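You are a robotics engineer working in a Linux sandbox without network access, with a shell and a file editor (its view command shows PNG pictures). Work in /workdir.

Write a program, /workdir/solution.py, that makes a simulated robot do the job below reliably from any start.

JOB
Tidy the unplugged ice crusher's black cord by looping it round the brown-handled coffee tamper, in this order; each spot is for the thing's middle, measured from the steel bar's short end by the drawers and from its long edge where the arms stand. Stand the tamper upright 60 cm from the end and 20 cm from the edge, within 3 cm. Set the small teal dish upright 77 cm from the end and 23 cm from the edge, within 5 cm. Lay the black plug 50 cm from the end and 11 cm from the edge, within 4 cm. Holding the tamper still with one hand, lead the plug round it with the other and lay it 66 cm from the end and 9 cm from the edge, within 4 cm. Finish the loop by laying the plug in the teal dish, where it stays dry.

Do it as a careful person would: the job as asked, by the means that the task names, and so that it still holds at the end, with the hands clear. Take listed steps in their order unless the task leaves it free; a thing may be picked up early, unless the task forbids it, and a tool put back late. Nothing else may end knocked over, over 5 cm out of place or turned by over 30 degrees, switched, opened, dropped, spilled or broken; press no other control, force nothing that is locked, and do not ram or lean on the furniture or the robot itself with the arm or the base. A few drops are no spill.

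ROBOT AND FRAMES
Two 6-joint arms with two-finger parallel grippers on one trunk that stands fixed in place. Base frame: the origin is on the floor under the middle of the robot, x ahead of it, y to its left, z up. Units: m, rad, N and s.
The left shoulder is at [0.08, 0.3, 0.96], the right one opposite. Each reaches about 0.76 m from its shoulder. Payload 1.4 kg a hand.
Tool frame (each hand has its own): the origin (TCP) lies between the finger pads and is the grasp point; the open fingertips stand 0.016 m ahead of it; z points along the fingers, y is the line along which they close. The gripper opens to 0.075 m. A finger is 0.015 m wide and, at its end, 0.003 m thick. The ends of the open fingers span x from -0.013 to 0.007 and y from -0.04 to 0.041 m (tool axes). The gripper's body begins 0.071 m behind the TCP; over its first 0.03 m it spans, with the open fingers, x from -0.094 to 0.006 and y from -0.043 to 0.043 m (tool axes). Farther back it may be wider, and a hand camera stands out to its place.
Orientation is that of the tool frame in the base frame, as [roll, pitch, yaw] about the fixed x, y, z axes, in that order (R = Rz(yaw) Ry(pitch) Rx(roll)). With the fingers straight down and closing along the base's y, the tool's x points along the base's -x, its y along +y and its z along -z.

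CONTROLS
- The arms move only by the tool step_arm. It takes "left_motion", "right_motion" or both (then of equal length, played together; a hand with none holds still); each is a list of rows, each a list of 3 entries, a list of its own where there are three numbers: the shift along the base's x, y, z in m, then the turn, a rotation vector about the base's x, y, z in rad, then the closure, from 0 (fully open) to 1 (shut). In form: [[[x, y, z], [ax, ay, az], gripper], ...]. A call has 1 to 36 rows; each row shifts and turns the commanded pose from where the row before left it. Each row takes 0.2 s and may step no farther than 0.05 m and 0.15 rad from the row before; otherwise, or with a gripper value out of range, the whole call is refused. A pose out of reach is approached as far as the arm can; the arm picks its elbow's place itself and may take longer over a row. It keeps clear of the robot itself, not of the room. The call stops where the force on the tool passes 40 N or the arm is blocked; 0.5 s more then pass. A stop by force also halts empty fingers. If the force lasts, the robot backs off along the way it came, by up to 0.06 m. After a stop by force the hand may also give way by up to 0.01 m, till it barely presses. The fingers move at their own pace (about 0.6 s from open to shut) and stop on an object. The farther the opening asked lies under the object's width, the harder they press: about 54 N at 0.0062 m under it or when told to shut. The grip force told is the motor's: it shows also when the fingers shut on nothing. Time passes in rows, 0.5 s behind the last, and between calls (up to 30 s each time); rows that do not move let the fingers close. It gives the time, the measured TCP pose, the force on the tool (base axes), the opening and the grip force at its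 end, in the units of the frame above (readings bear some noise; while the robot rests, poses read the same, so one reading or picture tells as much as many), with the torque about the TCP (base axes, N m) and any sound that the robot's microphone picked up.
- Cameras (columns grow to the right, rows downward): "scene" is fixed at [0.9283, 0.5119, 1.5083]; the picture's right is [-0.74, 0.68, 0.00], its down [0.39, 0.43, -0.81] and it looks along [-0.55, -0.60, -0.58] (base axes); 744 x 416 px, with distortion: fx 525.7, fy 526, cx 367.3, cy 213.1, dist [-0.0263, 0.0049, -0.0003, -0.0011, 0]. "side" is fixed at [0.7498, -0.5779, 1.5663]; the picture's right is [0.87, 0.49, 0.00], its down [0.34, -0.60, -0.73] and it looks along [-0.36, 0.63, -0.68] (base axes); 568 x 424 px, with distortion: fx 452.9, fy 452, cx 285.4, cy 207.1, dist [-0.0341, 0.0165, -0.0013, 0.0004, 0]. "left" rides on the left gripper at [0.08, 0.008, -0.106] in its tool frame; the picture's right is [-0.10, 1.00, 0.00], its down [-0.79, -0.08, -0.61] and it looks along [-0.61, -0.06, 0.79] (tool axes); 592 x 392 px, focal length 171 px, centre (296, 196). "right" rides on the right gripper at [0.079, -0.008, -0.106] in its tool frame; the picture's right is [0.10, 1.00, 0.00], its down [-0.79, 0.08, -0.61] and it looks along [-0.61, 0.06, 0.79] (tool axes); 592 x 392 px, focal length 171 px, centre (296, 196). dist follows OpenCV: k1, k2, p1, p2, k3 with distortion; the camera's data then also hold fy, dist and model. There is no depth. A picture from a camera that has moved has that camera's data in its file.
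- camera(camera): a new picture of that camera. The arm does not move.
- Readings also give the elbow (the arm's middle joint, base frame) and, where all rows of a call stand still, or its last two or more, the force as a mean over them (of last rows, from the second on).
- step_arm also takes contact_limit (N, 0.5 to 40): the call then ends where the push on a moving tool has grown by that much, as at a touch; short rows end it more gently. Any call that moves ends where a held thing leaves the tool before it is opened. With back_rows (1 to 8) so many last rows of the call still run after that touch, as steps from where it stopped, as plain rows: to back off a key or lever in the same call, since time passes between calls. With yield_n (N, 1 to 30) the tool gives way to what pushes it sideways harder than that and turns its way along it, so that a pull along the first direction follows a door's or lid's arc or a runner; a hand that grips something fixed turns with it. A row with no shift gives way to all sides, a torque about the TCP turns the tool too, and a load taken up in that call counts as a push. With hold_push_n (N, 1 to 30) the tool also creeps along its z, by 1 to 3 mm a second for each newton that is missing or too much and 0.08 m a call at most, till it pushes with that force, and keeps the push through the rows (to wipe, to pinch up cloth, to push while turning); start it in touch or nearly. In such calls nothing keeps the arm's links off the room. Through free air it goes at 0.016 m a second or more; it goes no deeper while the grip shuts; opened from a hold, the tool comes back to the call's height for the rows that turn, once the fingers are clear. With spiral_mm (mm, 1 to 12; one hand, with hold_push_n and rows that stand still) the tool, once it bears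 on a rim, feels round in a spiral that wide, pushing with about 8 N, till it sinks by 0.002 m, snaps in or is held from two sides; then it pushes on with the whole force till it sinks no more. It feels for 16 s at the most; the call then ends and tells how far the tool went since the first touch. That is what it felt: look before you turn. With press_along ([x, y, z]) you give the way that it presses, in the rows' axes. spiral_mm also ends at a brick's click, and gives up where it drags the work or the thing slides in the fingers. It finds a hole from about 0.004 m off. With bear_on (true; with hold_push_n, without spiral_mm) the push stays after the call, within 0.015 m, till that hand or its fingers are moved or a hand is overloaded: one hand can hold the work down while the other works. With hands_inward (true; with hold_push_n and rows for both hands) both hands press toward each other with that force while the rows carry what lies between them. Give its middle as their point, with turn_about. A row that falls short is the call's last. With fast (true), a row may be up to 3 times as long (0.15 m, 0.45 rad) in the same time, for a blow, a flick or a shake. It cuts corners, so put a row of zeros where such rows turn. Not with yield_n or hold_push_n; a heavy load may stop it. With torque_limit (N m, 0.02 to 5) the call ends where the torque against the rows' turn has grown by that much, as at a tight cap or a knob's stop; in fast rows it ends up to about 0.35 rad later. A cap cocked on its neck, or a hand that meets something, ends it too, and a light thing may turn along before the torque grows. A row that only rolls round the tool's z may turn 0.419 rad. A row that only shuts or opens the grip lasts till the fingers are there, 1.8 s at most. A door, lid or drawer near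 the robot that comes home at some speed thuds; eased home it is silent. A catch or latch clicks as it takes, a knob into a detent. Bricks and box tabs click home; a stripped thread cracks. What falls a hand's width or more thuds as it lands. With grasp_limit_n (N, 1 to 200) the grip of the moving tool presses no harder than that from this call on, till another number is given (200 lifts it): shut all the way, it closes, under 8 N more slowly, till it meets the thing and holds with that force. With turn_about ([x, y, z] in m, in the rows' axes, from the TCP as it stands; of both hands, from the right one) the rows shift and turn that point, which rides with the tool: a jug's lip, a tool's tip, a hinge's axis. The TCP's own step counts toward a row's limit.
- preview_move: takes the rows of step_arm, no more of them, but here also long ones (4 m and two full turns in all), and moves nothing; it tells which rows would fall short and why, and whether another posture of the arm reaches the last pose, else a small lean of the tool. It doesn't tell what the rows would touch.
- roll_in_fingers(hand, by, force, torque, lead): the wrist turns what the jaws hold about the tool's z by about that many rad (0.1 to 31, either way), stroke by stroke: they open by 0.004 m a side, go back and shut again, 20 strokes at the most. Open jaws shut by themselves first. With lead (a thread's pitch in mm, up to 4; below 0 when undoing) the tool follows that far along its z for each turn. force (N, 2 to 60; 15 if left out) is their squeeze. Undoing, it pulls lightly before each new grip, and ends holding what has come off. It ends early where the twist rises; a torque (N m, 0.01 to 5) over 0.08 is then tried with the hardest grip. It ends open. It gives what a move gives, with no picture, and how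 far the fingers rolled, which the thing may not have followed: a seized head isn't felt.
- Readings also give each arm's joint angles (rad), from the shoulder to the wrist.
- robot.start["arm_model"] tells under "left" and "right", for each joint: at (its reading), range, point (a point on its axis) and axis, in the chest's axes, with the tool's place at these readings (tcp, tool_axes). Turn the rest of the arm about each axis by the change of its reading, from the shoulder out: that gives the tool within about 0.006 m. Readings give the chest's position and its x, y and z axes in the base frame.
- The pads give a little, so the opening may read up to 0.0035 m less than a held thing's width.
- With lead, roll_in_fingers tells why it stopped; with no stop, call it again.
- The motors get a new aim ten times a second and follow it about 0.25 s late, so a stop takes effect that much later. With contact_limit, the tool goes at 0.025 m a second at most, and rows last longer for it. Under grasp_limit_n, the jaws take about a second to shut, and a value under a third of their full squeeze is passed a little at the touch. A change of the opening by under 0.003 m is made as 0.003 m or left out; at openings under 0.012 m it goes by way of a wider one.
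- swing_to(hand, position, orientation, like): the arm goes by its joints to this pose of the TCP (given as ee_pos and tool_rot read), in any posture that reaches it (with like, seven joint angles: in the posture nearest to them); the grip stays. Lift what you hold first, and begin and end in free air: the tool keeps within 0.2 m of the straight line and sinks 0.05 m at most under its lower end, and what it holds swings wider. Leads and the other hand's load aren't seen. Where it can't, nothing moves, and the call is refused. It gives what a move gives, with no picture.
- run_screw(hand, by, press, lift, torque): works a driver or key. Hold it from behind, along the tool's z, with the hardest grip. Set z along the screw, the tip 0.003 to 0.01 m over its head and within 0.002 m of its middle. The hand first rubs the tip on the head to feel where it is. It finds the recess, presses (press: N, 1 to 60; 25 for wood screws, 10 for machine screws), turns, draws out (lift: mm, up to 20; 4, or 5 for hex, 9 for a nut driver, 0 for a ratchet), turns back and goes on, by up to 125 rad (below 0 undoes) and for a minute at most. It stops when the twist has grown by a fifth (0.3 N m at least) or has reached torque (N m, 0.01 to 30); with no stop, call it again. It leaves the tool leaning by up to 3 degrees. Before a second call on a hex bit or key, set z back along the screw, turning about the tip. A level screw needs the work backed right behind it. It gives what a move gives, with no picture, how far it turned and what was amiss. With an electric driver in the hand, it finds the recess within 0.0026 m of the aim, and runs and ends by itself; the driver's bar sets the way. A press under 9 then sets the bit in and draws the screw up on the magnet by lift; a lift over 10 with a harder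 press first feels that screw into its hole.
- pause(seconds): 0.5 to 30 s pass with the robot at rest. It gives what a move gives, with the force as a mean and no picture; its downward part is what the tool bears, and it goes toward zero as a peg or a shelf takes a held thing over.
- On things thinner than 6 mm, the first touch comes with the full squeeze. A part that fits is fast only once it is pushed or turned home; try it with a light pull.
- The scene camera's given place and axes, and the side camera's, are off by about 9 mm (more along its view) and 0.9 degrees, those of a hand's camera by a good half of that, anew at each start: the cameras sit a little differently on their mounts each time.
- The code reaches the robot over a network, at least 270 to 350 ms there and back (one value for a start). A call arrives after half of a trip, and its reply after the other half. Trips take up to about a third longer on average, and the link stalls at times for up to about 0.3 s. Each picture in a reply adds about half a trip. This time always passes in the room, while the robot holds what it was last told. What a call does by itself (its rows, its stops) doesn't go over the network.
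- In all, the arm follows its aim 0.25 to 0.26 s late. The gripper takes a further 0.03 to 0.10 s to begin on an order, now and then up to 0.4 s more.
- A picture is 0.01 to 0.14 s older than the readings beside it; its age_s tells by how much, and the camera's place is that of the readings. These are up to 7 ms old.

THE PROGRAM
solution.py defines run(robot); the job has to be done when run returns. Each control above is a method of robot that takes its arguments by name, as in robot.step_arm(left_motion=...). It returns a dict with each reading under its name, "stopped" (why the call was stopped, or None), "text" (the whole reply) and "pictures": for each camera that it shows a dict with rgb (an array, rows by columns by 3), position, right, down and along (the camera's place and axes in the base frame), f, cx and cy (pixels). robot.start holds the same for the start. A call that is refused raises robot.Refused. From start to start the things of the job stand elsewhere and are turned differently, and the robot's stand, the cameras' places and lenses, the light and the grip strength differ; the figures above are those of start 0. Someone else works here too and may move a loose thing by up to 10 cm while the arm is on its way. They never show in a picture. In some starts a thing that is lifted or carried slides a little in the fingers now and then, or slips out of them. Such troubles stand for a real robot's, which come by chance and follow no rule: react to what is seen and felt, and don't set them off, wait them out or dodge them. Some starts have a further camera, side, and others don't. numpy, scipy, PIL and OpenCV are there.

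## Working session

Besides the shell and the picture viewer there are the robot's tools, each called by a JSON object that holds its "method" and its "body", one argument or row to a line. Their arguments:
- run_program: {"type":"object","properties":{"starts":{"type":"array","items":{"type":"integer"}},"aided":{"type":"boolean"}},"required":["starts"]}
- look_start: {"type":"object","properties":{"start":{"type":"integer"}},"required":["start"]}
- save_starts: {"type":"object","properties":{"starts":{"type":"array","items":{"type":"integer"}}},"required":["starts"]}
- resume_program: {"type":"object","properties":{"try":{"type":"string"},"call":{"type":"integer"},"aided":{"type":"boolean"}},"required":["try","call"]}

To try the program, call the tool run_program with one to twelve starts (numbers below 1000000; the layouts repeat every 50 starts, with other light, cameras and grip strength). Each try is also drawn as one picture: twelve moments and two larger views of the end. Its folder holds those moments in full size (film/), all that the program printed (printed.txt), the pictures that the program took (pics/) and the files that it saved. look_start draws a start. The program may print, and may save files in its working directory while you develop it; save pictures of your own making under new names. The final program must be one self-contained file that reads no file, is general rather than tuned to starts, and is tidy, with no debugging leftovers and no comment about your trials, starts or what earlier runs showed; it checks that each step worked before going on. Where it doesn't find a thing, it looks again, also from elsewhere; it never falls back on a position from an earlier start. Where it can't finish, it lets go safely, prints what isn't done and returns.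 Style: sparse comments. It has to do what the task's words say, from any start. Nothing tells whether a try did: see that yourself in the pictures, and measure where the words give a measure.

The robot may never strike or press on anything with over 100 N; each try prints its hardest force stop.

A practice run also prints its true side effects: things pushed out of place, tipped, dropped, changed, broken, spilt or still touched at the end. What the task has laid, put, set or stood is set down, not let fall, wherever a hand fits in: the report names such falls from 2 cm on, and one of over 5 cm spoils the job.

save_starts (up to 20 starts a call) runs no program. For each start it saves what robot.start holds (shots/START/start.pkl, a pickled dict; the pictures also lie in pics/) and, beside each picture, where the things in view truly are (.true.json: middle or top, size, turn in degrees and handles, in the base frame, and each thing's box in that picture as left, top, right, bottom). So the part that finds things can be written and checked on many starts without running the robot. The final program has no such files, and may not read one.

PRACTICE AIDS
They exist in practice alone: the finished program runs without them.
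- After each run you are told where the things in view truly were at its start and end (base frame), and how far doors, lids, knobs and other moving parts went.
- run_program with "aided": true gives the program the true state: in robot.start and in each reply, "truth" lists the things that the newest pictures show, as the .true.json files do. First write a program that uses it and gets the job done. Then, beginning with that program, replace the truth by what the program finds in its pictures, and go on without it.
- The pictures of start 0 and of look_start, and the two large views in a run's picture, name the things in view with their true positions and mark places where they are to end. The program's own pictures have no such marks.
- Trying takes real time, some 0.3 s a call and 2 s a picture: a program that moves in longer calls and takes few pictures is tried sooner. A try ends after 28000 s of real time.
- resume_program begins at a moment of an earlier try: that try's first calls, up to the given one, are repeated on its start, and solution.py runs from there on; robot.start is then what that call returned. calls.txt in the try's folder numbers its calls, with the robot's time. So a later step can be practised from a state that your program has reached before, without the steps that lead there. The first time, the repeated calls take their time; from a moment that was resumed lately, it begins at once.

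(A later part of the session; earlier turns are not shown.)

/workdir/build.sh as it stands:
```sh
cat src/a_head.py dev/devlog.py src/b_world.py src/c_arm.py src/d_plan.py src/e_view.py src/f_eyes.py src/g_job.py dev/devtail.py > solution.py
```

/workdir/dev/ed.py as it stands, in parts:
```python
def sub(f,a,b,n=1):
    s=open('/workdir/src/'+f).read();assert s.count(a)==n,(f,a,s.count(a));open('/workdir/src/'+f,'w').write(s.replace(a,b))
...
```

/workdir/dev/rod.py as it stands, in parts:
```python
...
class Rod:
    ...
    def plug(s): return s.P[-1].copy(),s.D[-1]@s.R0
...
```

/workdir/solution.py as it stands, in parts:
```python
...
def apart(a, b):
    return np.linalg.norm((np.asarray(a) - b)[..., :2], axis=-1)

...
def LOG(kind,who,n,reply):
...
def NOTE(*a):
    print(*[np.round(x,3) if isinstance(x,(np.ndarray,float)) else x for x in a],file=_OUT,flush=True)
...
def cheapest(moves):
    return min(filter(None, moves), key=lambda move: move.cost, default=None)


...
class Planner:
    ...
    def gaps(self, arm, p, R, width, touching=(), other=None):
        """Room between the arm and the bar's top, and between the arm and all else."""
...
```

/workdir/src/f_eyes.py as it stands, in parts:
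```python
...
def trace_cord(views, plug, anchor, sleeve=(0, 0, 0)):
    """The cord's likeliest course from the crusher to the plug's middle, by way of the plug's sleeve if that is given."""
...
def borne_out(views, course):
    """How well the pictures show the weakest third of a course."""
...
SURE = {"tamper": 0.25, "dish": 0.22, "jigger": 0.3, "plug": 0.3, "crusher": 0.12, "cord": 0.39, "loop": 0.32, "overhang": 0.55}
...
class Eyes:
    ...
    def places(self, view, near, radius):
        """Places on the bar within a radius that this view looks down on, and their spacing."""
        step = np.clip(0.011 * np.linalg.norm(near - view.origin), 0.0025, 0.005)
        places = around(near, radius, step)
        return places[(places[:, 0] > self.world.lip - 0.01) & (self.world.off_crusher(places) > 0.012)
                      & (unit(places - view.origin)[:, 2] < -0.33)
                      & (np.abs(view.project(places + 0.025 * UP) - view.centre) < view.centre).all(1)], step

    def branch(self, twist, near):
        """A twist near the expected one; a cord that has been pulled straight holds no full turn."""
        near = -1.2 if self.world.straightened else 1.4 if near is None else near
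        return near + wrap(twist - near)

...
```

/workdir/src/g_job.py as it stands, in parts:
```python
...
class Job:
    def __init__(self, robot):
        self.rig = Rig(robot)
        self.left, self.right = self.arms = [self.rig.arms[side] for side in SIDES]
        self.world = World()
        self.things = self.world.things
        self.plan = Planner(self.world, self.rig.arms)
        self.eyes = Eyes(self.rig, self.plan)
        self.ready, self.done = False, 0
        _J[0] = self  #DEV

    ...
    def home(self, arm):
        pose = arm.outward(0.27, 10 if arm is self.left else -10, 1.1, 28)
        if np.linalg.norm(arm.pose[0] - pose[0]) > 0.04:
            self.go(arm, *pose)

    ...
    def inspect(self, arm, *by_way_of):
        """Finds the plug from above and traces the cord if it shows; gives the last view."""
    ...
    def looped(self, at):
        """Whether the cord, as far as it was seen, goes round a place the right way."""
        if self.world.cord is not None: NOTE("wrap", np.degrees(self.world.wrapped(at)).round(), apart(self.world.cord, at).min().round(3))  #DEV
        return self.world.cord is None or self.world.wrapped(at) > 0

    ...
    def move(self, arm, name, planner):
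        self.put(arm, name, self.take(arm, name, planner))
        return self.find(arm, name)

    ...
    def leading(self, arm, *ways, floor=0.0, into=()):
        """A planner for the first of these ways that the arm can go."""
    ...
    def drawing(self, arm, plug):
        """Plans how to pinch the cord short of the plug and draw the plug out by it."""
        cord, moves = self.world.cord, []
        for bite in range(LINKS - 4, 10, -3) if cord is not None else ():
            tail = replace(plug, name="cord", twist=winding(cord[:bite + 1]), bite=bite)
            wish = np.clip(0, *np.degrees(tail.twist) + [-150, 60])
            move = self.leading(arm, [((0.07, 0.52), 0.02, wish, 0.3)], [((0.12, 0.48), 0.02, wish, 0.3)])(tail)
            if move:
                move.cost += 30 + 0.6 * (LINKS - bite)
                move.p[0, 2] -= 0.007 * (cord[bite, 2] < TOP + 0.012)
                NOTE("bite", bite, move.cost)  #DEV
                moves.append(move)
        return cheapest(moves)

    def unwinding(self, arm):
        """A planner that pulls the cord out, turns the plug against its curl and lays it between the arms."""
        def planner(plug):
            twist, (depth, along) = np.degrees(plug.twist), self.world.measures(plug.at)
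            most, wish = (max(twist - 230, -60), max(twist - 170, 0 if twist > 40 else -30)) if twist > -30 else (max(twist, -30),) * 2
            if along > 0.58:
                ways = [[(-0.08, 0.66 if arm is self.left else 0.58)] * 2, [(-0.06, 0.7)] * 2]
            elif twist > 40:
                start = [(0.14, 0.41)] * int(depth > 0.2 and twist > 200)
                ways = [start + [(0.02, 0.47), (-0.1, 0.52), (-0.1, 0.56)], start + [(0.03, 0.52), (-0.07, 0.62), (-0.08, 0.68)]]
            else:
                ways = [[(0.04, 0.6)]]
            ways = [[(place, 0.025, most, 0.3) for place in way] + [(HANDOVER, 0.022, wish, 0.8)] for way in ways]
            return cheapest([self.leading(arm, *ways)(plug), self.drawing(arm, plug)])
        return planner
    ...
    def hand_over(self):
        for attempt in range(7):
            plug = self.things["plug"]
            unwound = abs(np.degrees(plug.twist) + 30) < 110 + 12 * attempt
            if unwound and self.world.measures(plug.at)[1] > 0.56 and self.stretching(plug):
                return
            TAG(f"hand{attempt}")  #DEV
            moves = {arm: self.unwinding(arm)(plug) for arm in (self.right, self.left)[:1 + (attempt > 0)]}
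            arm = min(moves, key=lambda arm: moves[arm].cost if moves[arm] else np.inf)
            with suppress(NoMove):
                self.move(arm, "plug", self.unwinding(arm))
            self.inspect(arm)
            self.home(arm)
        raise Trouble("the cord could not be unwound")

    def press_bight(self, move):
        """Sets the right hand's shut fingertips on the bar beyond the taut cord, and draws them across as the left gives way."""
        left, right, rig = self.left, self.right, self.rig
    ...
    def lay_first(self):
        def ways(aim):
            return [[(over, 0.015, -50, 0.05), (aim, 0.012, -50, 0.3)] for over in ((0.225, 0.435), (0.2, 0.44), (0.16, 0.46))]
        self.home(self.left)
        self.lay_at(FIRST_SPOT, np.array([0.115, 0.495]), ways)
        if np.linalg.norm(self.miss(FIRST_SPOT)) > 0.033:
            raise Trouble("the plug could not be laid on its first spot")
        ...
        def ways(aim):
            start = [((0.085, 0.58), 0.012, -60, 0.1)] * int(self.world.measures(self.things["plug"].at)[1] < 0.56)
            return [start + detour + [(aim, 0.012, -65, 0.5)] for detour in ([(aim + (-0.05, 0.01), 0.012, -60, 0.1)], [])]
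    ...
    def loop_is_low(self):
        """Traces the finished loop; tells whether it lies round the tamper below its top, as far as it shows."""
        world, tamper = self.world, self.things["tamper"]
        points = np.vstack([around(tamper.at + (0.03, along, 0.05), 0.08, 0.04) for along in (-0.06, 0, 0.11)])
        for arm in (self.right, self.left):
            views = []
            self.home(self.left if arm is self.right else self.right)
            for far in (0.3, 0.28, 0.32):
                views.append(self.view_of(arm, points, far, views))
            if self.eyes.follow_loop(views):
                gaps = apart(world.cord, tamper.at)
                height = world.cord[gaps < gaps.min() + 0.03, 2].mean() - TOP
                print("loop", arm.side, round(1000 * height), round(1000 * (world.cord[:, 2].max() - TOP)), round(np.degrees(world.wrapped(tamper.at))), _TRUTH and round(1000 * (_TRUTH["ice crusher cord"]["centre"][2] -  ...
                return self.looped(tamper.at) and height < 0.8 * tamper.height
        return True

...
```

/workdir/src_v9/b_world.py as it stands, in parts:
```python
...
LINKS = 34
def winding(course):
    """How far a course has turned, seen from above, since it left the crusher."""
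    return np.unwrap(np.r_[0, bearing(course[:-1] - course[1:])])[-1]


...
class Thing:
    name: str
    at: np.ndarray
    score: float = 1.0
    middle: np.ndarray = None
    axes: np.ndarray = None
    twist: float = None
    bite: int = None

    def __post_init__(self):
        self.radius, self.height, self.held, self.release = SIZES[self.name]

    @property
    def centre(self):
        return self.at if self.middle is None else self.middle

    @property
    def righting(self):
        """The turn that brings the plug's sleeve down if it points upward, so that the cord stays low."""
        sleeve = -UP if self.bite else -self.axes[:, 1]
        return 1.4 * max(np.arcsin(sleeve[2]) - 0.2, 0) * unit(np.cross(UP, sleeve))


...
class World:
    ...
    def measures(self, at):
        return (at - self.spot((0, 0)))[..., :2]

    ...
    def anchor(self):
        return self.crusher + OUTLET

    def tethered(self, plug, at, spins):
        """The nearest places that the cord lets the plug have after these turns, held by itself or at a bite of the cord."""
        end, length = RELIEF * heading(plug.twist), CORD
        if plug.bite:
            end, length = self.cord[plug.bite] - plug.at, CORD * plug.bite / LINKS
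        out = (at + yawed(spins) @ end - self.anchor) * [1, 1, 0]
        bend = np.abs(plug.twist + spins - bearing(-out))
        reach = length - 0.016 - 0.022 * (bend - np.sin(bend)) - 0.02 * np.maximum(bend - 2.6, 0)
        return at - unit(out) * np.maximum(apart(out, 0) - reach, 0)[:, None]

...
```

```bash
cd /workdir && cat src/f_eyes.py
```

```text
# ---------------------------------------------------------------- finding things

def lathe(*profile):
    ring = heading(np.radians(np.arange(0, 360, 15)))
    rings = [(radius * ring + z * UP) / 1000 for z, radius in profile]
    return [np.vstack(pair) for pair in zip(rings, rings[1:])]


# The outlines of each round thing, as heights and radii in mm.
SHAPES = {"tamper": [lathe((13, 13), (40, 10), (69, 18.6), (88, 11)), lathe((0, 27.5), (13, 27.5))],
          "dish": [lathe((0, 29), (36, 45)), lathe((35.9, 45), (36, 45))],
          "jigger": [lathe((0, 21.5), (31, 12), (86, 24))]}
# How much redder than the top round it each one shows.
TINTS = {"tamper": (-0.3, 0.3), "dish": (-1.0, -0.15), "jigger": (0.25, 1.0)}
PLUG_BOX, PLUG_BEVEL = np.array([0.0143, 0.0164, 0.0086]), 0.003
PLUG_TURNS = Rotation.from_euler("ZXY", grid(np.arange(0, 360, 30), [-80, -55, -28, 0, 25], np.arange(0, 360, 30)), degrees=True).as_matrix()
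# The straight edges of the crusher, from the middle of its front's foot.
CRUSHER_EDGES = np.array([[(0, -85, z), (0, 85, z)] for z in (2, 16, 150, 230)]
                         + [[(0, y, z), (0, y, z + 120)] for y in (-89, 89) for z in (20, 160)]
                         + [[(5, y, z), (190, y, z)] for y in (-90, 90) for z in (2, 14)]) / 1000


def around(at, radius, step):
    places = at + grid(*[np.arange(-radius, radius + step / 2, step)] * 2, [0])
    return places[apart(places, at) < radius + step]


def bar_edge(view, edges, starts, along):
    """The last of these parallel lines on the bar's top that is an edge."""
    fit, clear = view.straightness(starts[:, None] + np.linspace(0, 1, 120)[:, None] * along, edges)
    fit = (fit * clear).sum(1) / np.maximum(clear.sum(1), 40)
    peaks = np.flatnonzero((fit == ndimage.maximum_filter1d(fit, 7)) & (fit > np.maximum(0.7 * ndimage.maximum_filter1d(fit, 61), 0.31)))
    return starts[max(peaks[peaks > peaks[-1] - 9], key=fit.__getitem__)] if len(peaks) else None


def find_crusher(views, places):
    points = np.linspace(CRUSHER_EDGES[:, 0], CRUSHER_EDGES[:, 1], 10, axis=1)

    def scores(places, yaw, fields):
        fits = [view.straightness(places[:, None, None] + points @ yawed(yaw).T, edges) for view, edges in zip(views, fields)]
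        return sum((fit * clear).sum((1, 2)) for fit, clear in fits) / (sum(clear.sum((1, 2)) for _, clear in fits) + 40)

    near = around(places[scores(places, 0.0, [view.blurred(1.2) for view in views]).argmax()], 0.015, 0.002)
    fits = np.array([scores(near, yaw, [view.edges for view in views]) for yaw in np.radians(np.arange(-12, 13, 2))])
    return near[fits.max(0).argmax()], fits.max()


class Outline:
    """A shape's outlines in a view, pinned at its distance so that they can be tried at places near by."""

    def __init__(self, view, shape, at, axes=np.eye(3), count=72):
        shape = [[part @ axes.T + at for part in parts] for parts in shape]
        pixels, normals, lengths = zip(*(view.outline(parts, count // (1 + k)) for k, parts in enumerate(shape)))
        normals, middle = np.vstack(normals), np.concatenate(shape[0]).mean(0) - view.origin
        rays = view.rays(np.vstack(pixels) - 0.35 * normals)
        self.view, self.features = view, np.hstack([0.6 * doubled(normals), 0.4 * normals])
        self.points = view.origin + rays * (middle @ middle / (rays @ middle))[:, None] - at
        self.length = lengths[0] / view.scale(at)

    def fit(self, places, edges):
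        pixels = self.view.project(places[:, None] + self.points)
        clear = self.view.sample(self.view.clear, pixels)
        fit = np.einsum("pnk,nk->pn", self.view.sample(edges, pixels), self.features)
        return (fit * clear).sum(1) / np.maximum(clear.sum(1), 0.85 * len(self.points))


def sighted(view, at, across, deep, count):
    """Places round a point, spread across the line of sight and along it."""
    ray = unit(at - view.origin)
    side = unit(np.cross(ray, view.axes[1]))
    steps = grid(*[np.linspace(-across, across, count)] * 2, [-deep, 0, deep])
    return at + steps @ np.array([side, np.cross(ray, side), ray])


def redness(view, points):
    shade = view.sample(view.shade, view.project(points))
    return np.median(shade[:, 0] - shade[:, 1])


def find_round(view, name, places, step):
    """The best fit of a round thing's shape and colour at these places."""
    soft, scores = view.blurred(np.clip(0.002 * view.scale(places.mean(0)), 1, 2.5)), np.zeros(len(places))
    cells = np.floor(places / (14 * step)) @ [1, 1000, 0]
    for cell in np.unique(cells):
        inside = cells == cell
        scores[inside] = Outline(view, SHAPES[name], places[inside].mean(0), count=48).fit(places[inside], soft)
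    found = []
    for _ in range(5):
        at = places[scores.argmax()]
        scores[apart(places, at) < 0.02] = -1
        for across, edges in ((0.005, soft), (0.002, soft), (0.002, view.edges), (0.001, view.edges)):
            near = sighted(view, at, across, 1.5 * across, 7)
            fit = Outline(view, SHAPES[name], at).fit(near, edges) - 0.012 * ((near[:, 2] - TOP) / 0.003) ** 2
            at = near[fit.argmax()]
        ring = heading(np.radians(np.arange(0, 360, 20)))
        inner = 0.03 * ring + 0.034 * UP if name == "dish" else np.outer(np.linspace(0.04, 0.075, 9), UP)
        tint = redness(view, at + inner) - redness(view, at + 0.075 * ring)
        found.append((fit.max() - max(TINTS[name][0] - tint, tint - TINTS[name][1], 0), at))
    return max(found, key=lambda option: option[0])


class PlugModel:
    """The plug as rods: its body's bevelled edges, its pins, and the sleeve and cord that leave along -y."""

    def __init__(self):
        rods = []
        for along in range(3):
            for signs in grid([-1, 1], [-1, 1]):
                faces = np.delete(np.eye(3), along, 0) * signs[:, None]
                rods.append((faces.sum(0) * PLUG_BOX, np.eye(3)[along], PLUG_BOX[along] + 0.001, PLUG_BEVEL, faces, 4, 1, 1))
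        for side in (-1, 1):
            faces = np.zeros((2, 3))
            rods += [((x, 0, -0.022), side * UP, 0.009, 0.002, faces, 3, 1, 0) for x in (-0.0095, 0.0095)]
            rods += [((0, y, 0), (0, side, 0), 0.006, radius, faces, 2, 1, 1) for y, radius in ((-0.027, 0.0052), (-0.04, 0.0035))]
        points = [(middle + np.multiply(along, half * (2 * k + 1 - count) / count), along, radius, faces, weight * 2 * half / count, dark)
                  for middle, along, half, radius, faces, count, weight, dark in rods for k in range(count)]
        self.points, self.along, self.radii, self.faces, self.weights, self.dark = map(np.array, zip(*points))
        self.body = self.faces.any((1, 2))

    @staticmethod
    def height(axes):
        """The height of its middle when it rests in these attitudes."""
        up = axes[..., 2, :]
        return np.maximum(np.abs(up) @ PLUG_BOX + PLUG_BEVEL, 0.031 * up[..., 2] + 0.0105 * np.abs(up[..., 0]))

    def template(self, view, middles, axes):
        """Pixels on its edges in these poses, what the picture should show there, and their weights."""
        rays = unit(self.points - np.einsum("hij,hi->hj", axes, view.origin - middles)[:, None])
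        normals = np.cross(self.along, rays)
        seen = np.linalg.norm(normals, axis=-1)
        outward = self.faces.sum(1)
        normals *= np.where((normals * outward).sum(-1) < 0, -1, 1)[..., None] / np.maximum(seen, 1e-6)[..., None]
        facing = (np.einsum("nfk,hnk->hnf", self.faces, rays) < 0).sum(-1)
        points = self.points + np.where((facing == 2)[..., None], 0.7 * outward, normals) * self.radii[:, None]
        ends = (np.array([-1, 1])[:, None, None, None] * (PLUG_BOX + 0.002) - points) / np.where(rays == 0, 1e-9, rays)
        enters, leaves = ends.min(0).max(-1), ends.max(0).min(-1)
        shown = np.where(self.body, facing == 1, enters > leaves) * 1.0
        inner = np.where(self.body, 0.45 * (facing == 2), 0.6 * ((enters < leaves) & (enters > 0)))
        placed = middles[:, None] + points @ axes.transpose(0, 2, 1)
        pixels = view.project(placed)
        across = unit((view.project(placed + 0.001 * self.along @ axes.transpose(0, 2, 1)) - pixels)[..., ::-1] * [-1, 1])
        across *= np.sign((across * (view.project(placed + 0.001 * normals @ axes.transpose(0, 2, 1)) - pixels)).sum(-1))[..., None]
        dark, weights = (0.4 * shown * self.dark)[..., None], self.weights * seen * (shown + inner)
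        weights /= weights.sum(1, keepdims=True) ** 0.5 * 0.2 ** 0.5
        return pixels - 1.1 * dark * across, np.concatenate([(1 - dark) * doubled(across), dark * across], -1) * weights[..., None]


PLUG = PlugModel()


def blobs(view, edges, centres):
    """How much the picture shows a dark spot of the plug's size at these points."""
    sight = unit(centres - view.origin)
    side = unit(np.cross(sight, view.axes[1]))
    ring = heading(np.radians(np.arange(0, 360, 18)))[:, :2] @ np.stack([side, np.cross(sight, side)], 1)
    spokes = view.project(centres[:, None, None] + np.linspace(0.012, 0.028, 7)[:, None, None] * ring[:, None])
    uphill = (view.sample(edges, spokes)[..., 2:] * unit(spokes[:, -1:] - spokes[:, :1])).sum(-1).max(1)
    return np.sqrt(np.maximum(uphill, 0)).mean(1)


def rough_poses(view, edges, centre, floor):
    """For each of the plug's attitudes, its best middle near the line of sight to a point, and the fit there."""
    pixels, features = PLUG.template(view, np.tile(centre, (len(PLUG_TURNS), 1)), PLUG_TURNS)
    rays = sighted(view, centre, 0.009, 0, 7)[::3] - view.origin
    stretch = np.clip((floor + PLUG.height(PLUG_TURNS)[:, None] - view.origin[2]) / np.minimum(rays[:, 2], -0.01), 0.7, 1.5)
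    pixels = view.project(view.origin + rays)[:, None] + (pixels - view.project(centre))[:, None] / stretch[..., None, None]
    fits = np.einsum("hsnk,hnk->hs", view.sample(edges, pixels), features)
    pick = fits.argmax(1)
    return view.origin + stretch[np.arange(len(pick)), pick, None] * rays[pick], fits.max(1)


def find_plug(views, places, lip, twist):
    """The best fit of the plug near these places in all views together: its score, its middle and its axes."""
    centres, floor = places + 0.025 * UP, places[0, 2]
    soft = [view.blurred(np.clip(0.0016 * view.scale(centres.mean(0)), 0.8, 2.5)) for view in views]
    sharp = [view.blurred(0.5) for view in views]
    clear = [cv2.GaussianBlur(view.clear, (0, 0), 0.014 * view.scale(centres.mean(0))) for view in views]

    def pooled(values, middles):
        shown = sum(view.sample(share, view.project(middles)) for view, share in zip(views, clear))
        return sum(values) / np.maximum(shown, min(len(views), 1.25))

    def likely(middles, axes):
        gap = (middles[:, 2] - PLUG.height(axes) - floor) / (0.012 if floor > TOP else 0.003)
        odds = -0.022 * np.log1p(gap ** 2) - 0.004 * np.minimum(gap, 0) ** 2 + 0.05 * (np.minimum(axes[:, 2, 2], 0.7) - 0.7)
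        odds -= 0.1 * np.clip((lip + 0.012 - middles[:, 0]) / 0.015, 0, 1)
        return odds if twist is None else odds - 0.012 * np.minimum(wrap(bearing(-axes[..., 1]) - twist) ** 2 / 0.3, 4)

    def score(middles, axes, fields):
        templates = [PLUG.template(view, middles, axes) for view in views]
        fits = [(view.sample(edges, pixels) * features).sum((1, 2)) for view, edges, (pixels, features) in zip(views, fields, templates)]
        return pooled(fits, middles) + likely(middles, axes)

    spots = pooled([blobs(view, edges, centres) for view, edges in zip(views, soft)], centres)
    sight = unit(centres - views[-1].origin) * np.linalg.norm(centres.mean(0) - views[-1].origin)
    tries, best = [], spots.max()
    while len(tries) < 4 + min(len(places) // 1200, 8) and spots.max() >= 0.7 * best:
        tries.append(centres[spots.argmax()])
        spots[np.linalg.norm(sight - sight[spots.argmax()], axis=1) < 0.016] = -1
    options = []
    for centre in tries:
        poses = []
        for view, edges in zip(views, soft):
            middles, fits = rough_poses(view, edges, centre, floor)
            order = np.argsort(-fits - likely(middles, PLUG_TURNS))[:40]
            poses.append((middles[order], PLUG_TURNS[order]))
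        middles, axes = map(np.concatenate, zip(*poses))
        order = np.argsort(-score(middles, axes, soft))[:max(48 // len(tries), 8)]
        options.append((middles[order], axes[order]))
    middles, axes = map(np.concatenate, zip(*options))
    scores, rng = np.zeros(len(axes)), np.random.default_rng(0)
    for keep, spread, fields in ((len(axes), 1.0, soft), (20, 0.7, soft), (10, 0.5, sharp), (4, 0.25, sharp)):
        order = np.argsort(-scores)[:keep]
        middles, axes = middles[order], axes[order]
        for _ in range(5):
            steps = spread * rng.normal(size=(keep, 30, 7)) * (rng.random((keep, 30, 7)) < 0.5) * (np.arange(30) > 0)[:, None]
            deeper = 0.04 * steps[..., 3:4] * (middles - views[rng.integers(len(views))].origin)[:, None]
            tried = (middles[:, None] + 0.0015 * steps[..., :3] + deeper).reshape(-1, 3)
            turned = (turn(0.15 * steps[..., 4:]) @ axes[:, None]).reshape(-1, 3, 3)
            fits = score(tried, turned, fields)
            pick = fits.reshape(keep, 30).argmax(1) + 30 * np.arange(keep)
            scores, middles, axes = fits[pick], tried[pick], turned[pick]
    return scores.max(), middles[scores.argmax()], axes[scores.argmax()]


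def darker(view, points, along):
    """How much these points look like a dark cord that runs this way, from about 0 to 1."""
    across = np.cross(along, unit(points - view.origin))
    pixels = view.project(points)
    aside = view.project(points + 0.0065 * unit(across)) - pixels
    aside *= np.maximum(2.6 / np.maximum(np.linalg.norm(aside, axis=-1, keepdims=True), 0.1), 1)
    middle, *sides = view.sample(view.shade[..., 1], np.array([pixels, pixels + aside, pixels - aside]))
    depth, clear = np.minimum(*sides) - middle, view.sample(view.clear, pixels)
    seen = np.maximum(depth / (np.abs(depth) + 0.1), -0.2) * np.minimum(1.4 * np.linalg.norm(across, axis=-1), 1)
    return clear * seen + (1 - clear) * 0.25


def trace_cord(views, plug, anchor, sleeve=(0, 0, 0)):
    """The cord's likeliest course from the crusher to the plug's middle, by way of the plug's sleeve if that is given."""
    step, bends = CORD / LINKS, grid([-0.55, -0.33, -0.15, 0, 0.15, 0.33, 0.55], [-0.3, 0, 0.3])
    ways = -pointing(*np.radians(grid(np.arange(0, 360, 8), np.arange(0, 125, 12)).T))[..., 2]
    points, scores = plug + RELIEF * ways, 20 * np.minimum(ways @ sleeve, 0.8)
    history = [(np.zeros(len(ways), int), points)]
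    for left in step * np.arange(LINKS)[::-1]:
        side = unit(np.cross(UP, ways + 1e-6))
        turned = unit(ways[:, None] + bends @ np.stack([side, np.cross(ways, side)], 1))
        turned[..., 2] = np.maximum(turned[..., 2], np.minimum(TOP + 0.0035 - points[:, 2:], 0) / step)
        came, turned = np.repeat(np.arange(len(ways)), len(bends)), unit(turned.reshape(-1, 3))
        ends = points[came] + step * turned
        gains = np.mean([darker(view, ends - share * step * turned, turned) for view in views for share in (0, 0.5)], 0)
        gains = np.minimum(gains, np.where((ends[:, 0] > anchor[0] - 0.012) & (np.abs(ends[:, 1] - anchor[1] - 0.07) < 0.09), 0.2, 1))
        scores = scores[came] + gains - 1.0 * ((turned - ways[came]) ** 2).sum(1) - 2 * np.minimum(ends[:, 2] - TOP, 0.08)
        last = min(left, 0.03)
        short = np.linalg.norm(anchor - [last, 0, 0] - ends, axis=1) - (left - last)
        promise = scores - 120 * np.maximum(short - 0.012, 0) + 2 * turned[:, 0] * (left < 0.02)
        order = np.argsort(-promise)[:12000]
        cells = np.round(np.c_[ends[order] / [0.004, 0.004, 0.008], 3 * turned[order]]) @ (211.0 ** np.arange(6))
        order = order[np.sort(np.unique(cells, return_index=True)[1])[:2000]]
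        points, ways, scores = ends[order], turned[order], scores[order]
        history.append((came[order], points))
    k, course = 0, []
    for came, points in reversed(history):
        course.append(points[k])
        k = came[k]
    return np.array(course + [plug])


def borne_out(views, course):
    """How well the pictures show the weakest third of a course."""
    points, shifts = course[:-1], grid(*[np.linspace(-0.004, 0.004, 5)] * 2)
    along = unit(np.gradient(points, axis=0))
    doubled_back = ((distance.cdist(points, points) < 0.01) & (along @ along.T < -0.7)).any(1)
    seen = [darker(view, points + (shifts @ view.axes[:2])[:, None], along) * ~doubled_back for view in views]
    return np.sort(ndimage.uniform_filter1d(seen, 7).max(1).mean(0))[:LINKS // 3 + 1].mean()


def filled(view, dish):
    """How much the dish's middle is darker than its wall and of another colour."""
    ring = heading(np.radians(np.arange(0, 360, 10)))
    middle, wall, top = (view.sample(view.shade, view.project(points + 0.03 * UP))
                         for points in (around(dish, 0.026, 0.002), dish + 0.033 * ring, dish + 0.063 * ring))
    limit = 0.45 * np.percentile(wall[:, 0] - wall[:, 1], 30) + 0.55 * np.median(top[:, 0] - top[:, 1])
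    return np.median(wall[:, 1]) - np.percentile(middle[:, 1], 8) + np.mean(middle[:, 0] - middle[:, 1] > limit)


# The scores from which a fit counts.
SURE = {"tamper": 0.25, "dish": 0.22, "jigger": 0.3, "plug": 0.3, "crusher": 0.12, "cord": 0.39, "loop": 0.32, "overhang": 0.55}
BALL = unit(grid(*[[-1.0, 0, 1]] * 3))


class Eyes:
    def __init__(self, rig, plan):
        self.rig, self.plan, self.world, self.things = rig, plan, plan.world, plan.world.things
        self.cameras = {arm: Camera(arm, rig.robot.start["pictures"][side]) for side, arm in rig.arms.items()}
        LOG("start", None, 0, rig.robot.start)  #DEV

    def view(self, arm):
        view = self.cameras[arm].view(self.rig.picture(arm.side))
        mate = self.rig.arms[SIDES[arm.side == "left"]]
        for centre, radius in zip(*mate.balls(*mate.pose, mate.width)):
            view.hide(centre + 0.85 * radius * BALL)
        KEEP(view, arm)  #DEV
        return view

    def without(self, view, names):
        view = copy.copy(view)
        view.clear = view.clear.copy()
        for name in self.things.keys() & names:
            for part in sum(SHAPES[name], []):
                view.hide(part + self.things[name].at)
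        return view

    def vantage(self, arm, points, far, had=()):
        """A pose from which the hand's camera looks steeply down on these points, apart from the views it has had."""
        at, camera = points.mean(0), self.cameras[arm]
        swing, steep = np.radians(grid(np.arange(-80, 81, 16), np.arange(8, 66, 7))).T
        tilt, lean, roll = np.radians(grid(np.arange(4, 61, 8), (-24, 0, 24), np.arange(-100, 101, 20))).T
        lens = at - far * pointing(bearing(at - arm.base) + swing, steep)[..., 2]
        R = yawed(bearing(lens - arm.base))[:, None] @ (pointing(0.0, tilt) @ turn(np.outer(lean, [1, 0, 0])) @ yawed(roll))
        p = lens[:, None] - apply(R, camera.blank.origin)
        cost = 2.5 * steep ** 2 + 30 * np.maximum(lens[:, 0] - self.world.crusher[0] + 0.08, 0)
        for view in had:
            cost += 2 * np.exp(-(np.linalg.norm(lens - view.origin, axis=1) / (0.28 * far)) ** 2)
        mate = self.rig.arms[SIDES[arm.side == "left"]]
        centres, radii = mate.balls(*mate.pose, mate.width)
        line_of_sight = np.linspace(at, lens, 12, axis=1).reshape(-1, 3)
        cost += 60 * np.maximum(0.03 - (distance.cdist(line_of_sight, centres) - radii).min(1).reshape(-1, 12).min(1), 0)
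        cost = cost[:, None] + 0.12 * roll ** 2 + lean ** 2 + 60 * np.maximum(TOP + 0.11 - p[..., 2], 0)
        live = (arm.joints(p, R)[1] > 0) & (cost < cost.min() + 8)
        p, R, cost = p[live], R[live], cost[live]
        cost += 22 * (1 - camera.blank.sample(camera.blank.clear, camera.blank.project((points - p[:, None]) @ R)).mean(1))
        order = np.argsort(cost)[:2500]
        p, R, cost = p[order], R[order], cost[order] + self.plan.strain(arm, p[order], R[order], OPEN)
        if cost.min(initial=np.inf) < 9 or far > 0.6:
            return p[cost.argmin()], R[cost.argmin()]
        return self.vantage(arm, points, far + 0.05, had)

    def places(self, view, near, radius):
        """Places on the bar within a radius that this view looks down on, and their spacing."""
        step = np.clip(0.011 * np.linalg.norm(near - view.origin), 0.0025, 0.005)
        places = around(near, radius, step)
        return places[(places[:, 0] > self.world.lip - 0.01) & (self.world.off_crusher(places) > 0.012)
                      & (unit(places - view.origin)[:, 2] < -0.33)
                      & (np.abs(view.project(places + 0.025 * UP) - view.centre) < view.centre).all(1)], step

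    def branch(self, twist, near):
        """A twist near the expected one; a cord that has been pulled straight holds no full turn."""
        near = -1.2 if self.world.straightened else 1.4 if near is None else near
        return near + wrap(twist - near)

    def sight(self, views, name, near, radius, twist=None):
        """The best fit of a thing within a radius of a place: of a round thing in the last view, of the plug in all."""
        view = views[-1]
        places, step = self.places(view, near, radius)
        if name == "plug" and near[2] <= TOP:
            places = places[(apart(places, self.things["dish"].at) > 0.04) & (apart(places, self.things["tamper"].at) > 0.04)]
        if not len(places):
            return Thing(name, near, 0.0)
        if name != "plug":
            score, at = find_round(view, name, places, step)
            return Thing(name, np.r_[at[:2] - 0.0025 * unit(at - view.origin)[:2], TOP], score)
        score, middle, axes = find_plug([self.without(view, {"tamper", "jigger"}) for view in views], places, self.world.lip, twist)
        middle = middle - 0.002 * unit(middle - view.origin)
        twist = self.branch(bearing(-axes[:, 1]), twist)
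        foot = max(middle[2] - PLUG.height(axes), TOP) if near[2] > TOP else TOP
        return Thing(name, np.r_[middle[:2] - 0.0095 * axes[:2, 2], foot], score + 0.08 * (len(views) > 1), middle, axes, twist)

    def update(self, views, name, radius):
        """Looks for a thing where it should be, then farther off; tells whether it is seen."""
        old = self.things[name]
        found = self.sight(views, name, old.at, 0.035, old.twist)
        found.score += 0.05 * (apart(found.at, old.at) < 0.014)
        if found.score < SURE[name] + 0.08:
            afar = self.sight(views, name, old.at, radius, old.twist)
            afar.score -= 0.04 * (apart(afar.at, old.at) > 0.04)
            found = max(found, afar, key=lambda thing: thing.score)
        SAW(found, old)  #DEV
        if found.score > SURE[name]:
            self.things[name] = found
            if name == "plug" and apart(found.at, old.at) > 0.025:
                self.world.cord = None
        return found.score > SURE[name]

    def survey(self, views, corner):
        """Finds the bar's edges and what stands on it in a view from each hand and one of its corner; names what is missing."""
        world = self.world
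        lips = [bar_edge(view, view.edges, grid(np.arange(0.2, 0.62, 0.001), [view.origin[1] - 0.3], [TOP]), [0, 0.6, 0])
                for view in views + [corner]]
        NOTE("lips", lips)  #DEV
        lips = np.array([lip[0] for lip in lips if lip is not None])
        agreeing = (np.abs(lips[:, None] - lips) < 0.015).sum(1) > 1
        if not agreeing.any():
            return "bar's long edge"
        world.lip = lips[agreeing].mean()
        end = bar_edge(corner, edge_field(corner.shade), grid([world.lip + 0.02], np.arange(-1, -0.3, 0.001), [TOP]), [0.4, 0, 0])
        if end is None:
            return "bar's short end"
        world.end = end[1]
        if _TRUTH: NOTE("edges err", (1000 * (np.array([world.lip + 0.36, world.end + 1.143]) - _TRUTH["steel bar top"]["top"][:2])).round())  #DEV
        crusher, score = find_crusher(views, world.spot((0, 0)) + grid(np.arange(0.1, 0.55, 0.005), np.arange(0.2, 1.1, 0.005), [0]))
        if score < SURE["crusher"]:
            return "ice crusher"
        world.crusher = crusher
        for name in SHAPES:
            for view in views:
                found = self.sight([view], name, np.r_[world.lip + 0.1, view.origin[1], TOP], 0.42)
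                if found.score > (self.things[name].score if name in self.things else SURE[name]):
                    self.things[name] = found
            if name in self.things: SAW(self.things[name], None)  #DEV
        return next((name for name in SHAPES if name not in self.things), None)

    def follow_cord(self, views, radius):
        """Finds the plug and the cord's course to it; tells whether the pictures bear them out."""
        world, first = self.world, "plug" not in self.things
        world.cord = None
        if first:
            plug = self.sight(views, "plug", np.r_[world.anchor[:2], TOP], CORD + 0.05)
            SAW(plug, None)  #DEV
            if plug.score < SURE["plug"]:
                return False
        elif self.update(views, "plug", radius):
            plug = self.things["plug"]
        else:
            return False
        masked = [self.without(view, SHAPES) for view in views]
        course = trace_cord(masked, plug.middle, world.anchor)
        twist, support = self.branch(winding(course), winding(course)), borne_out(masked, course)
        NOTE("cord", round(support, 2), round(np.degrees(twist)), "plug", round(np.degrees(plug.twist)))  #DEV
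        SAW(plug, None, course)  #DEV
        if support > 0.2 + 2 * max(0.38 - plug.score, 0):
            self.things["plug"] = plug
        overrules = not first and abs(twist - plug.twist) > np.pi
        agrees = abs(wrap(plug.twist - twist)) < 0.8
        if support < SURE["cord"] + 0.04 * overrules or not -3 - 1.6 * agrees < twist < 6.8:
            return False
        if not agrees:
            plug = self.sight(views, "plug", plug.at, 0.015, twist)
        plug.twist = self.branch(plug.twist, twist)
        self.things["plug"], world.cord = plug, course
        return True

    def overhanging(self, views):
        """The cord's course, made straight, if it runs out over the bar's edge."""
        world, views = self.world, [self.without(view, SHAPES) for view in views]
        crossings = grid([world.lip], world.anchor[1] + np.arange(-0.3, 0.3, 0.002), [TOP + 0.0035])
        ways = heading(np.radians(np.arange(-48, 49, 4)))[:, None]
        points = crossings[:, None, None] + np.linspace(0.008, 0.08, 12)[:, None] * ways
        seen = np.array([darker(view, points, ways) for view in views])
        fits = np.minimum(seen[..., :4].mean(-1), seen.mean(-1))
        agreed = ndimage.maximum_filter1d(fits, 5, axis=1).min(0)
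        i, j = np.unravel_index((agreed + 0.1 * fits[-1]).argmax(), agreed.shape)
        NOTE("overhang", agreed[i, j], world.measures(crossings[i]))  #DEV
        if agreed[i, j] < SURE["overhang"]:
            return None
        inner = points[i, j, -1]
        rest = CORD * (LINKS + 1) / LINKS - np.linalg.norm(inner - world.anchor)
        return spaced(np.array([world.anchor, inner, inner - rest * ways[j, 0]]), LINKS + 2)

    def on_rim(self, views):
        """Whether the plug sits on the dish's rim; if so, it is noted there."""
        dish = self.things["dish"].at
        plug = self.sight(views, "plug", dish + 0.015 * UP, 0.045, -2.0)
        SAW(plug, None)  #DEV
        if plug.score < SURE["plug"] + 0.045 or apart(plug.at, dish) + 2 * max(plug.middle[2] - TOP - 0.036, 0) < 0.034:
            return False
        self.things["plug"] = plug
        return True

    def in_dish(self, views):
        """Whether something dark lies in the dish, and the cord runs in over its rim."""
        dish, views = self.things["dish"].at, [self.without(view, SHAPES) for view in views]
        course = trace_cord(views, dish + 0.025 * UP, self.world.anchor)
        self.world.cord = None
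        near, along = np.abs(apart(course, dish) - 0.068) < 0.023, unit(np.gradient(course, axis=0))
        rim = np.mean([darker(view, course[near], along[near]) for view in views])
        inside = np.mean([filled(view, dish) for view in views])
        NOTE("rim", rim, "inside", inside, "support", borne_out(views, course))  #DEV
        return rim + min(inside, 0.9) > 1.05

    def follow_loop(self, views):
        """Traces the cord to the dish; tells whether the pictures bear it out."""
        views = [self.without(view, SHAPES) for view in views]
        course = trace_cord(views, self.things["dish"].at + 0.025 * UP, self.world.anchor)
        NOTE("loop support", borne_out(views, course)); SAW(self.things["dish"], None, course)  #DEV
        self.world.cord = course if borne_out(views, course) > SURE["loop"] else None
        return self.world.cord is not None
```

```bash
cd /workdir && cat dev/devlog.py dev/devtail.py dev/n.sh dev/ed.py && sed -n 1,30p src/a_head.py
```

```text
import pickle, time
_LOG=[]; _TRUTH={}; _OUT=open('notes.txt','w'); _LAST=[None]; _CAL={}; _TAG=['']; _NOW=[()]; _J=[None]; _OUTS={}
NAMES={'tamper':'coffee tamper','dish':'olive dish','plug':'ice crusher plug','jigger':'copper jigger'}
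def LOG(kind,who,n,reply):
    _N[0]+=kind!='start' and not(kind=='step' and _LAST[0] and _LAST[0]['text']==reply['text'])
    for t in reply.get('truth') or []: _TRUTH[t['name']]=t
    if kind=='pic': _LOG.append((_TAG[0],reply,_LAST[0])); _NOW[0]=[t['name'] for t in reply.get('truth') or []]
    else:
        _LAST[0]={k:v for k,v in reply.items() if k not in('pictures','arm_model')}
        if kind=='start': _LOG.append(('start',reply,_LAST[0]))
        extra=[l for l in reply['text'].split('\n') if not l.startswith(('left_','right_','clock','chest','left joints','right joints','pictures'))]
        if who: NOTE(' ',kind,who,n,'t',reply['clock'],reply[who+'_ee_pos'],'F',reply[who+'_force'],'w',reply[who+'_gripper_width'],reply[who+'_grip_force'],reply['stopped'] or '',*extra)
def NOTE(*a):
    print(*[np.round(x,3) if isinstance(x,(np.ndarray,float)) else x for x in a],file=_OUT,flush=True)
_N=[0]
class _P(pickle.Pickler):
    def persistent_id(s,o):
        if isinstance(o,type) and globals().get(o.__name__) is o and o.__module__==__name__: return o.__name__
        if o is _J[0].rig.robot: return 'robot'
def TAG(t):
    _TAG[0]=t; NOTE('==',t,'call',_N[0])
    if t in('park','hand0','hand1','bend','S3','S4','S5'):
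        for c in _J[0].eyes.cameras.values(): c.fingers=[np.mean(c.fingers,0)]*len(c.fingers)
        _P(open(f'state_{t}_{_N[0]}.pkl','wb')).dump((_J[0],_TRUTH))
def KEEP(w,arm):
    _CAL[len(_LOG)-1]=dict(origin=w.origin,axes=w.axes,clear=np.packbits(w.clear>0),turned=w.turned,support=w.support,pose=arm.pose,saw=[])
def UV(at): return (_J[0].world.measures(np.array(at))*1000).round().astype(int)
def SAW(th,old,course=None):
    k=max(_CAL);_CAL[k]['saw'].append(dict(th.__dict__,course=course,old=old and old.at));e=''
    if NAMES[th.name] in _NOW[0]: e='err '+str(((th.at-_TRUTH[NAMES[th.name]]['centre'])[:2]*1000).round())
    NOTE('saw',k,th.name,round(th.score,2),UV(th.at),'was',old and UV(old.at),'' if th.twist is None else round(np.degrees(th.twist)),e)
def SEE(sub=None):
    j=_J[0];tag=_TAG[0]
    if sub: _TAG[0]=tag+' '+sub
    j.rig.picture('scene');_TAG[0]=tag
    if sub=='down' and tag=='S5' and _TRUTH: print('arch',UV(_TRUTH['ice crusher cord']['centre']),round(2000*(_TRUTH['ice crusher cord']['centre'][2]-TOP)))
    if sub: return
    p=j.things.get('plug');a=[tag,UV(p.at),'th',round(np.degrees(p.twist))] if p else [tag]
    if _TRUTH:
        c=_TRUTH['steel bar top']['top'];o=np.array([c[0]-.375,c[1]-1.143,TOP]);f=lambda n:((np.array(_TRUTH[NAMES[n]]['centre'])-o)*1000).round().astype(int)
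        a+=['true',f('plug')]+(['tamper',f('tamper')[:2],'dish',f('dish')[:2]] if tag=='S5' else [])
    elif tag=='S5': a+=['tamper',UV(j.things['tamper'].at),'dish',UV(j.things['dish'].at)]
    NOTE(*a)
    if tag[0]=='S': _OUTS[tag]=a
    else: print(*a)
def DUMP(): [print(*a) for a in _OUTS.values()];pickle.dump(_LOG,open("log.pkl","wb"));pickle.dump(_CAL,open("cal.pkl","wb"))
_run=run
def _resume(robot):
    import json,glob
    spec=json.load(open('/workdir/dev/resume.json'))
    class U(pickle.Unpickler):
        def persistent_load(s,n): return robot if n=='robot' else globals()[n]
    job,truth=U(open(spec['state'],'rb')).load();_J[0]=job;_TRUTH.update(truth);_TAG[0]=spec['state'].split('_')[-2];LOG('start',None,0,robot.start)
    try: exec(spec['code'],dict(globals(),job=job))
    except Trouble as t: print('Stopped:',t)
def run(robot):
    try: (_resume if robot.start['clock']>0 else _run)(robot)
    finally: DUMP()
grep -v "^  step\|^   lag" /workdir/runs/$1/notes.txt | cut -c1-170
def sub(f,a,b,n=1):
    s=open('/workdir/src/'+f).read();assert s.count(a)==n,(f,a,s.count(a));open('/workdir/src/'+f,'w').write(s.replace(a,b))
def cut(f,a,b,new):
    s=open('/workdir/src/'+f).read();i=s.index(a);j=s.index(b,i) if b else len(s);open('/workdir/src/'+f,'w').write(s[:i]+new+s[j:])
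"""Loop the ice crusher's cord round the tamper and lay its plug in the dish."""
import copy
import re
from contextlib import suppress
from dataclasses import dataclass, field, replace

import cv2
import numpy as np
from scipy import ndimage
from scipy.spatial import distance
from scipy.spatial.transform import Rotation

TOP = 0.9
UP = np.array([0.0, 0.0, 1.0])
OPEN = 0.075
SIDES = ("left", "right")

# Spots as (from the long edge, from the short end).
TAMPER_SPOT, DISH_SPOT = (0.20, 0.60), (0.23, 0.77)
FIRST_SPOT, SECOND_SPOT = (0.11, 0.50), (0.09, 0.66)
# The bar's fronts stand 2 cm proud of its top; spots are measured from between the two.
PROUD = 0.015


class Trouble(Exception):
    pass


class NoMove(Trouble):
    pass
```

```bash
cd /workdir && cp -r src src_v10 && cat > /tmp/e1.py <<'EOF'
import sys; sys.path.insert(0,'/workdir/dev')
from ed import *
sub('b_world.py',"    bite: int = None\n","    bite: int = None\n    kink: float = 0.0\n")
sub('b_world.py',"reach = length - 0.016 - ","reach = length - plug.kink - 0.016 - ")
sub('f_eyes.py','''        course = trace_cord(masked, plug.middle, world.anchor)
        twist, support = self.branch(winding(course), winding(course)), borne_out(masked, course)
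''','''        course = trace_cord(masked, plug.middle, world.anchor, -plug.axes[:, 1])
        support = borne_out(masked, course)
        if support < SURE["cord"] + 0.15:
            other = trace_cord(masked, plug.middle, world.anchor)
            NOTE("sleeve", round(support, 2), round(np.degrees(winding(course))), "free", round(borne_out(masked, other), 2), round(np.degrees(winding(other))))  #DEV
            if borne_out(masked, other) > support + 0.06:
                course, support = other, borne_out(masked, other)
        twist = self.branch(winding(course), winding(course))
''')
sub('f_eyes.py','''        if support > 0.2 + 2 * max(0.38 - plug.score, 0):
            self.things["plug"] = plug
''','''        if support > 0.2 + 2 * max(0.38 - plug.score, 0) or np.linalg.norm(plug.middle - self.glimpse) < 0.012:
            self.things["plug"] = plug
        self.glimpse = plug.middle
''')
sub('f_eyes.py','''        LOG("start", None, 0, rig.robot.start)  #DEV
''','''        self.glimpse = np.zeros(3)
        LOG("start", None, 0, rig.robot.start)  #DEV
''')
sub('f_eyes.py','''            places = places[(apart(places, self.things["dish"].at) > 0.04) & (apart(places, self.things["tamper"].at) > 0.04)]
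''','''            places = places[(apart(places, self.things["dish"].at) > 0.04) & (apart(places, self.things["tamper"].at) > 0.04)
                            & (places[:, 0] < self.world.anchor[0] + 0.08)]
''')
sub('f_eyes.py','''            afar.score -= 0.04 * (apart(afar.at, old.at) > 0.04)
''','''            afar.score -= 0.04 * (apart(afar.at, old.at) > 0.04) + 0.04 * (apart(afar.at, old.at) > 0.12)
''')
sub('g_job.py',"self.ready, self.done = False, 0\n        _J","self.ready, self.done, self.stalls = False, 0, 0\n        _J")
sub('g_job.py',"move.cost += 30 + 0.6 * (LINKS - bite)","move.cost += 30 + 0.6 * (LINKS - bite) + 22 * self.stalls")
sub('g_job.py','''            return cheapest([self.leading(arm, *ways)(plug), self.drawing(arm, plug)])''',
'''            return cheapest([self.leading(arm, *ways)(replace(plug, kink=0.04 * min(self.stalls, 2))), self.drawing(arm, plug)])''')
sub('g_job.py','''            with suppress(NoMove):
                self.move(arm, "plug", self.unwinding(arm))
            self.inspect(arm)
            self.home(arm)
''','''            with suppress(NoMove):
                self.move(arm, "plug", self.unwinding(arm))
            if attempt and not moves[arm]:
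                del self.things["plug"]
            self.inspect(arm)
            self.home(arm)
            self.stalls = (self.stalls + 1) * (apart(self.things["plug"].at, plug.at) < 0.05 and moves[arm] is not None)
''')
sub('g_job.py','''        def ways(aim):
            start = [((0.085, 0.58), 0.012, -60, 0.1)] * int(self.world.measures(self.things["plug"].at)[1] < 0.56)
            return [start + detour + [(aim, 0.012, -65, 0.5)] for detour in ([(aim + (-0.05, 0.01), 0.012, -60, 0.1)], [])]
''','''        def ways(aim):
            start = [((0.085, 0.58), 0.012, -60, 0.1)] * int(self.world.measures(self.things["plug"].at)[1] < 0.56)
            return [start + detour + [(end, 0.012, -65, 0.5)] for end in (aim, *aims[aims[:, 1] < aim[1] - 0.005])
                    for detour in ([(end + (-0.05, 0.01), 0.012, -60, 0.1)], [])]
''')
sub('g_job.py','''                return self.looped(tamper.at) and height < 0.8 * tamper.height
''','''                return height < 0.9 * tamper.height if gaps.min() < 0.012 else self.looped(tamper.at)
''')
EOF
python3 /tmp/e1.py && sh build.sh && python3 -c "import ast;ast.parse(open('solution.py').read())" && cat src/c_arm.py | sed -n 1,125p
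```

```text
# ---------------------------------------------------------------- arms

FINGER_BALLS = np.array([(-0.003, 0.002, 0.008, 0.008), (-0.008, 0.005, -0.012, 0.013),
                         (-0.014, 0.011, -0.038, 0.02), (-0.012, 0.016, -0.06, 0.02),
                         (-0.045, 0.01, -0.058, 0.02), (-0.075, 0.01, -0.066, 0.017)])
HAND_BALLS = np.array([(x, y, -0.088, 0.027) for x in (-0.018, -0.07) for y in (-0.025, 0.025)]
                      + [(-0.044, 0, -0.125, 0.036), (-0.044, 0, -0.166, 0.045), (0.015, 0, -0.12, 0.013),
                         (0.045, 0, -0.12, 0.013), (0.086, -0.01, -0.114, 0.02), (0.086, 0.01, -0.114, 0.02)])
TIPS = 4


class Arm:
    """Kinematics in true poses, which differ from the readings by a bias in each joint."""

    def __init__(self, side, model, chest, read):
        used = [i for i, axis in enumerate(model["axis"]) if any(axis)]
        self.side = side
        self.at, self.limits = np.array(model["at"])[used], np.array(model["range"])[used]
        self.points, self.axes = np.array(model["point"])[used] + chest, unit(np.array(model["axis"])[used])
        self.tcp = np.array(model["tcp"]) + chest
        self.tool = Rotation.from_matrix(np.transpose(model["tool_axes"])).as_matrix()
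        at, axes = self.points, self.axes
        wrist = at[5] + axes[5] * ((at[4] - at[5]) @ axes[5])
        self.base, self.wrist = at[0], (wrist - self.tcp) @ self.tool
        self.links = np.linalg.norm([at[2] - at[1], at[3] - at[2], wrist - at[3]], axis=1)
        self.signs = np.sign([axes[0, 2], -1, -1, -1, axes[4] @ np.cross(self.tool[:, 2], axes[1]),
                              axes[5] @ self.tool[:, 2]])
        self.zero = self._chain(self.tcp, self.tool)[0]
        self.bias, self.drift, self.offset = np.zeros(6), np.zeros(3), np.zeros(3)
        self.read, self.width, self.closure, self.held = read, OPEN, 0.0, 0.0
        self.rest = self.joints(*self.outward(0.3, 0, TOP, 0))[0]

    def _chain(self, p, R):
        wrist, along = p + R @ self.wrist, R[..., 2]
        out = unit((wrist - self.base) * [1, 1, 0])
        across = np.cross(UP, out)
        sideways = (along * across).sum(-1)
        down = unit(along - sideways[..., None] * across)
        knuckle = wrist - self.links[2] * down
        shoulder = np.r_[self.base[:2], self.points[1, 2]] + apart(self.points[1], self.base) * out
        run, rise = ((knuckle - shoulder) * out).sum(-1), (knuckle - shoulder)[..., 2]
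        span, (a, b) = np.hypot(run, rise), self.links[:2]
        upper = np.arctan2(rise, run) + np.arccos(np.clip((a * a + span ** 2 - b * b) / (2 * a * span), -1, 1))
        bend = -np.arccos(np.clip((span ** 2 - a * a - b * b) / (2 * a * b), -1, 1))
        back = np.cross(across, down)
        angles = np.stack([np.arctan2(out[..., 1], out[..., 0]), upper, bend,
                           np.arctan2(down[..., 2], (down * out).sum(-1)) - upper - bend,
                           np.arcsin(np.clip(sideways, -1, 1)),
                           np.arctan2(-(R[..., 1] * back).sum(-1), (R[..., 0] * back).sum(-1))], -1)
        elbow = shoulder + a * (np.cos(upper)[..., None] * out + np.sin(upper)[..., None] * UP)
        return angles, a + b - span, elbow, knuckle, wrist - 0.065 * back

    def _reach(self, q):
        p, R = self.tcp, self.tool
        for i in reversed(range(6)):
            step = turn(np.multiply.outer(q[..., i] - self.at[i], self.axes[i]))
            p, R = self.points[i] + apply(step, p - self.points[i]), step @ R
        return p, R

    def _angles(self, p, R):
        angles, slack = self._chain(p, R)[:2]
        middle = self.limits.mean(1)
        return middle + wrap(self.at + self.signs * (angles - self.zero) - middle), slack

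    def _error(self, q):
        (p, R), (true_p, true_R) = self._reach(q), self.pose_at(q)
        return true_p - p, true_R @ np.swapaxes(R, -1, -2)

    def set_bias(self, bias):
        """The readings give the tool's place rightly in the posture of rest, whatever the bias."""
        self.bias, self.drift = bias, self._reach(self.rest + bias)[0] - self._reach(self.rest)[0] + self.offset

    def joint_axes(self):
        R = self._reach(self._angles(*self.read)[0] + 1e-3 * np.eye(7, 6))[1]
        return Rotation.from_matrix(R[:6] @ R[6].T).as_rotvec() / 1e-3

    def to_read(self, p, R):
        shift, skew = self._error(self.joints(p, R)[0])
        return p - shift, np.swapaxes(skew, -1, -2) @ R

    @property
    def pose(self):
        shift, skew = self._error(self._angles(*self.read)[0])
        return self.read[0] + shift, skew @ self.read[1]

    def joints(self, p, R):
        """Joint angles, and the room left to the limits of reach in metres (negative: out of reach)."""
        q, slack = self._angles(p + self.drift, R)
        q = q - self.bias
        room = np.minimum(q - self.limits[:, 0], self.limits[:, 1] - q).min(-1)
        return q, np.minimum(slack - 0.005, 0.08 * (room - 0.08))

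    def pose_at(self, q):
        p, R = self._reach(q + self.bias)
        return p - self.drift, R

    @property
    def holds(self):
        return self.width > 0.4 * self.held

    def balls(self, p, R, width):
        """Balls that cover hand and forearm, the fingertips first."""
        fingers = np.repeat(FINGER_BALLS + [0, width / 2, 0, 0], 2, 0)
        fingers[::2, 1] *= -1
        hand = np.vstack([fingers, HAND_BALLS])
        elbow, knuckle, motor = (joint - self.drift for joint in self._chain(p + self.drift, R)[2:])
        limb = np.stack([motor] + [knuckle + t * (elbow - knuckle) for t in np.linspace(0, 1, 5)], -2)
        centres = np.concatenate([p[..., None, :] + np.einsum("...ij,nj->...ni", R, hand[:, :3]), limb], -2)
        return centres, np.r_[hand[:, 3], 0.045, np.full(5, 0.05)]

    def leant(self, p, R, margin=0.0):
        """These tool axes, leant outward as far as it takes to reach a point."""
        options = turn(np.outer(np.arange(0, 0.5, 0.1), unit(np.cross(p - self.base, UP)))) @ R
        return options[np.minimum(self.joints(np.tile(p, (len(options), 1)), options)[1], margin).argmax()]

    def outward(self, reach, azimuth, z, tilt):
        azimuth = np.radians(azimuth)
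        return np.r_[self.base[:2], z] + reach * heading(azimuth), pointing(azimuth, np.radians(tilt))
```

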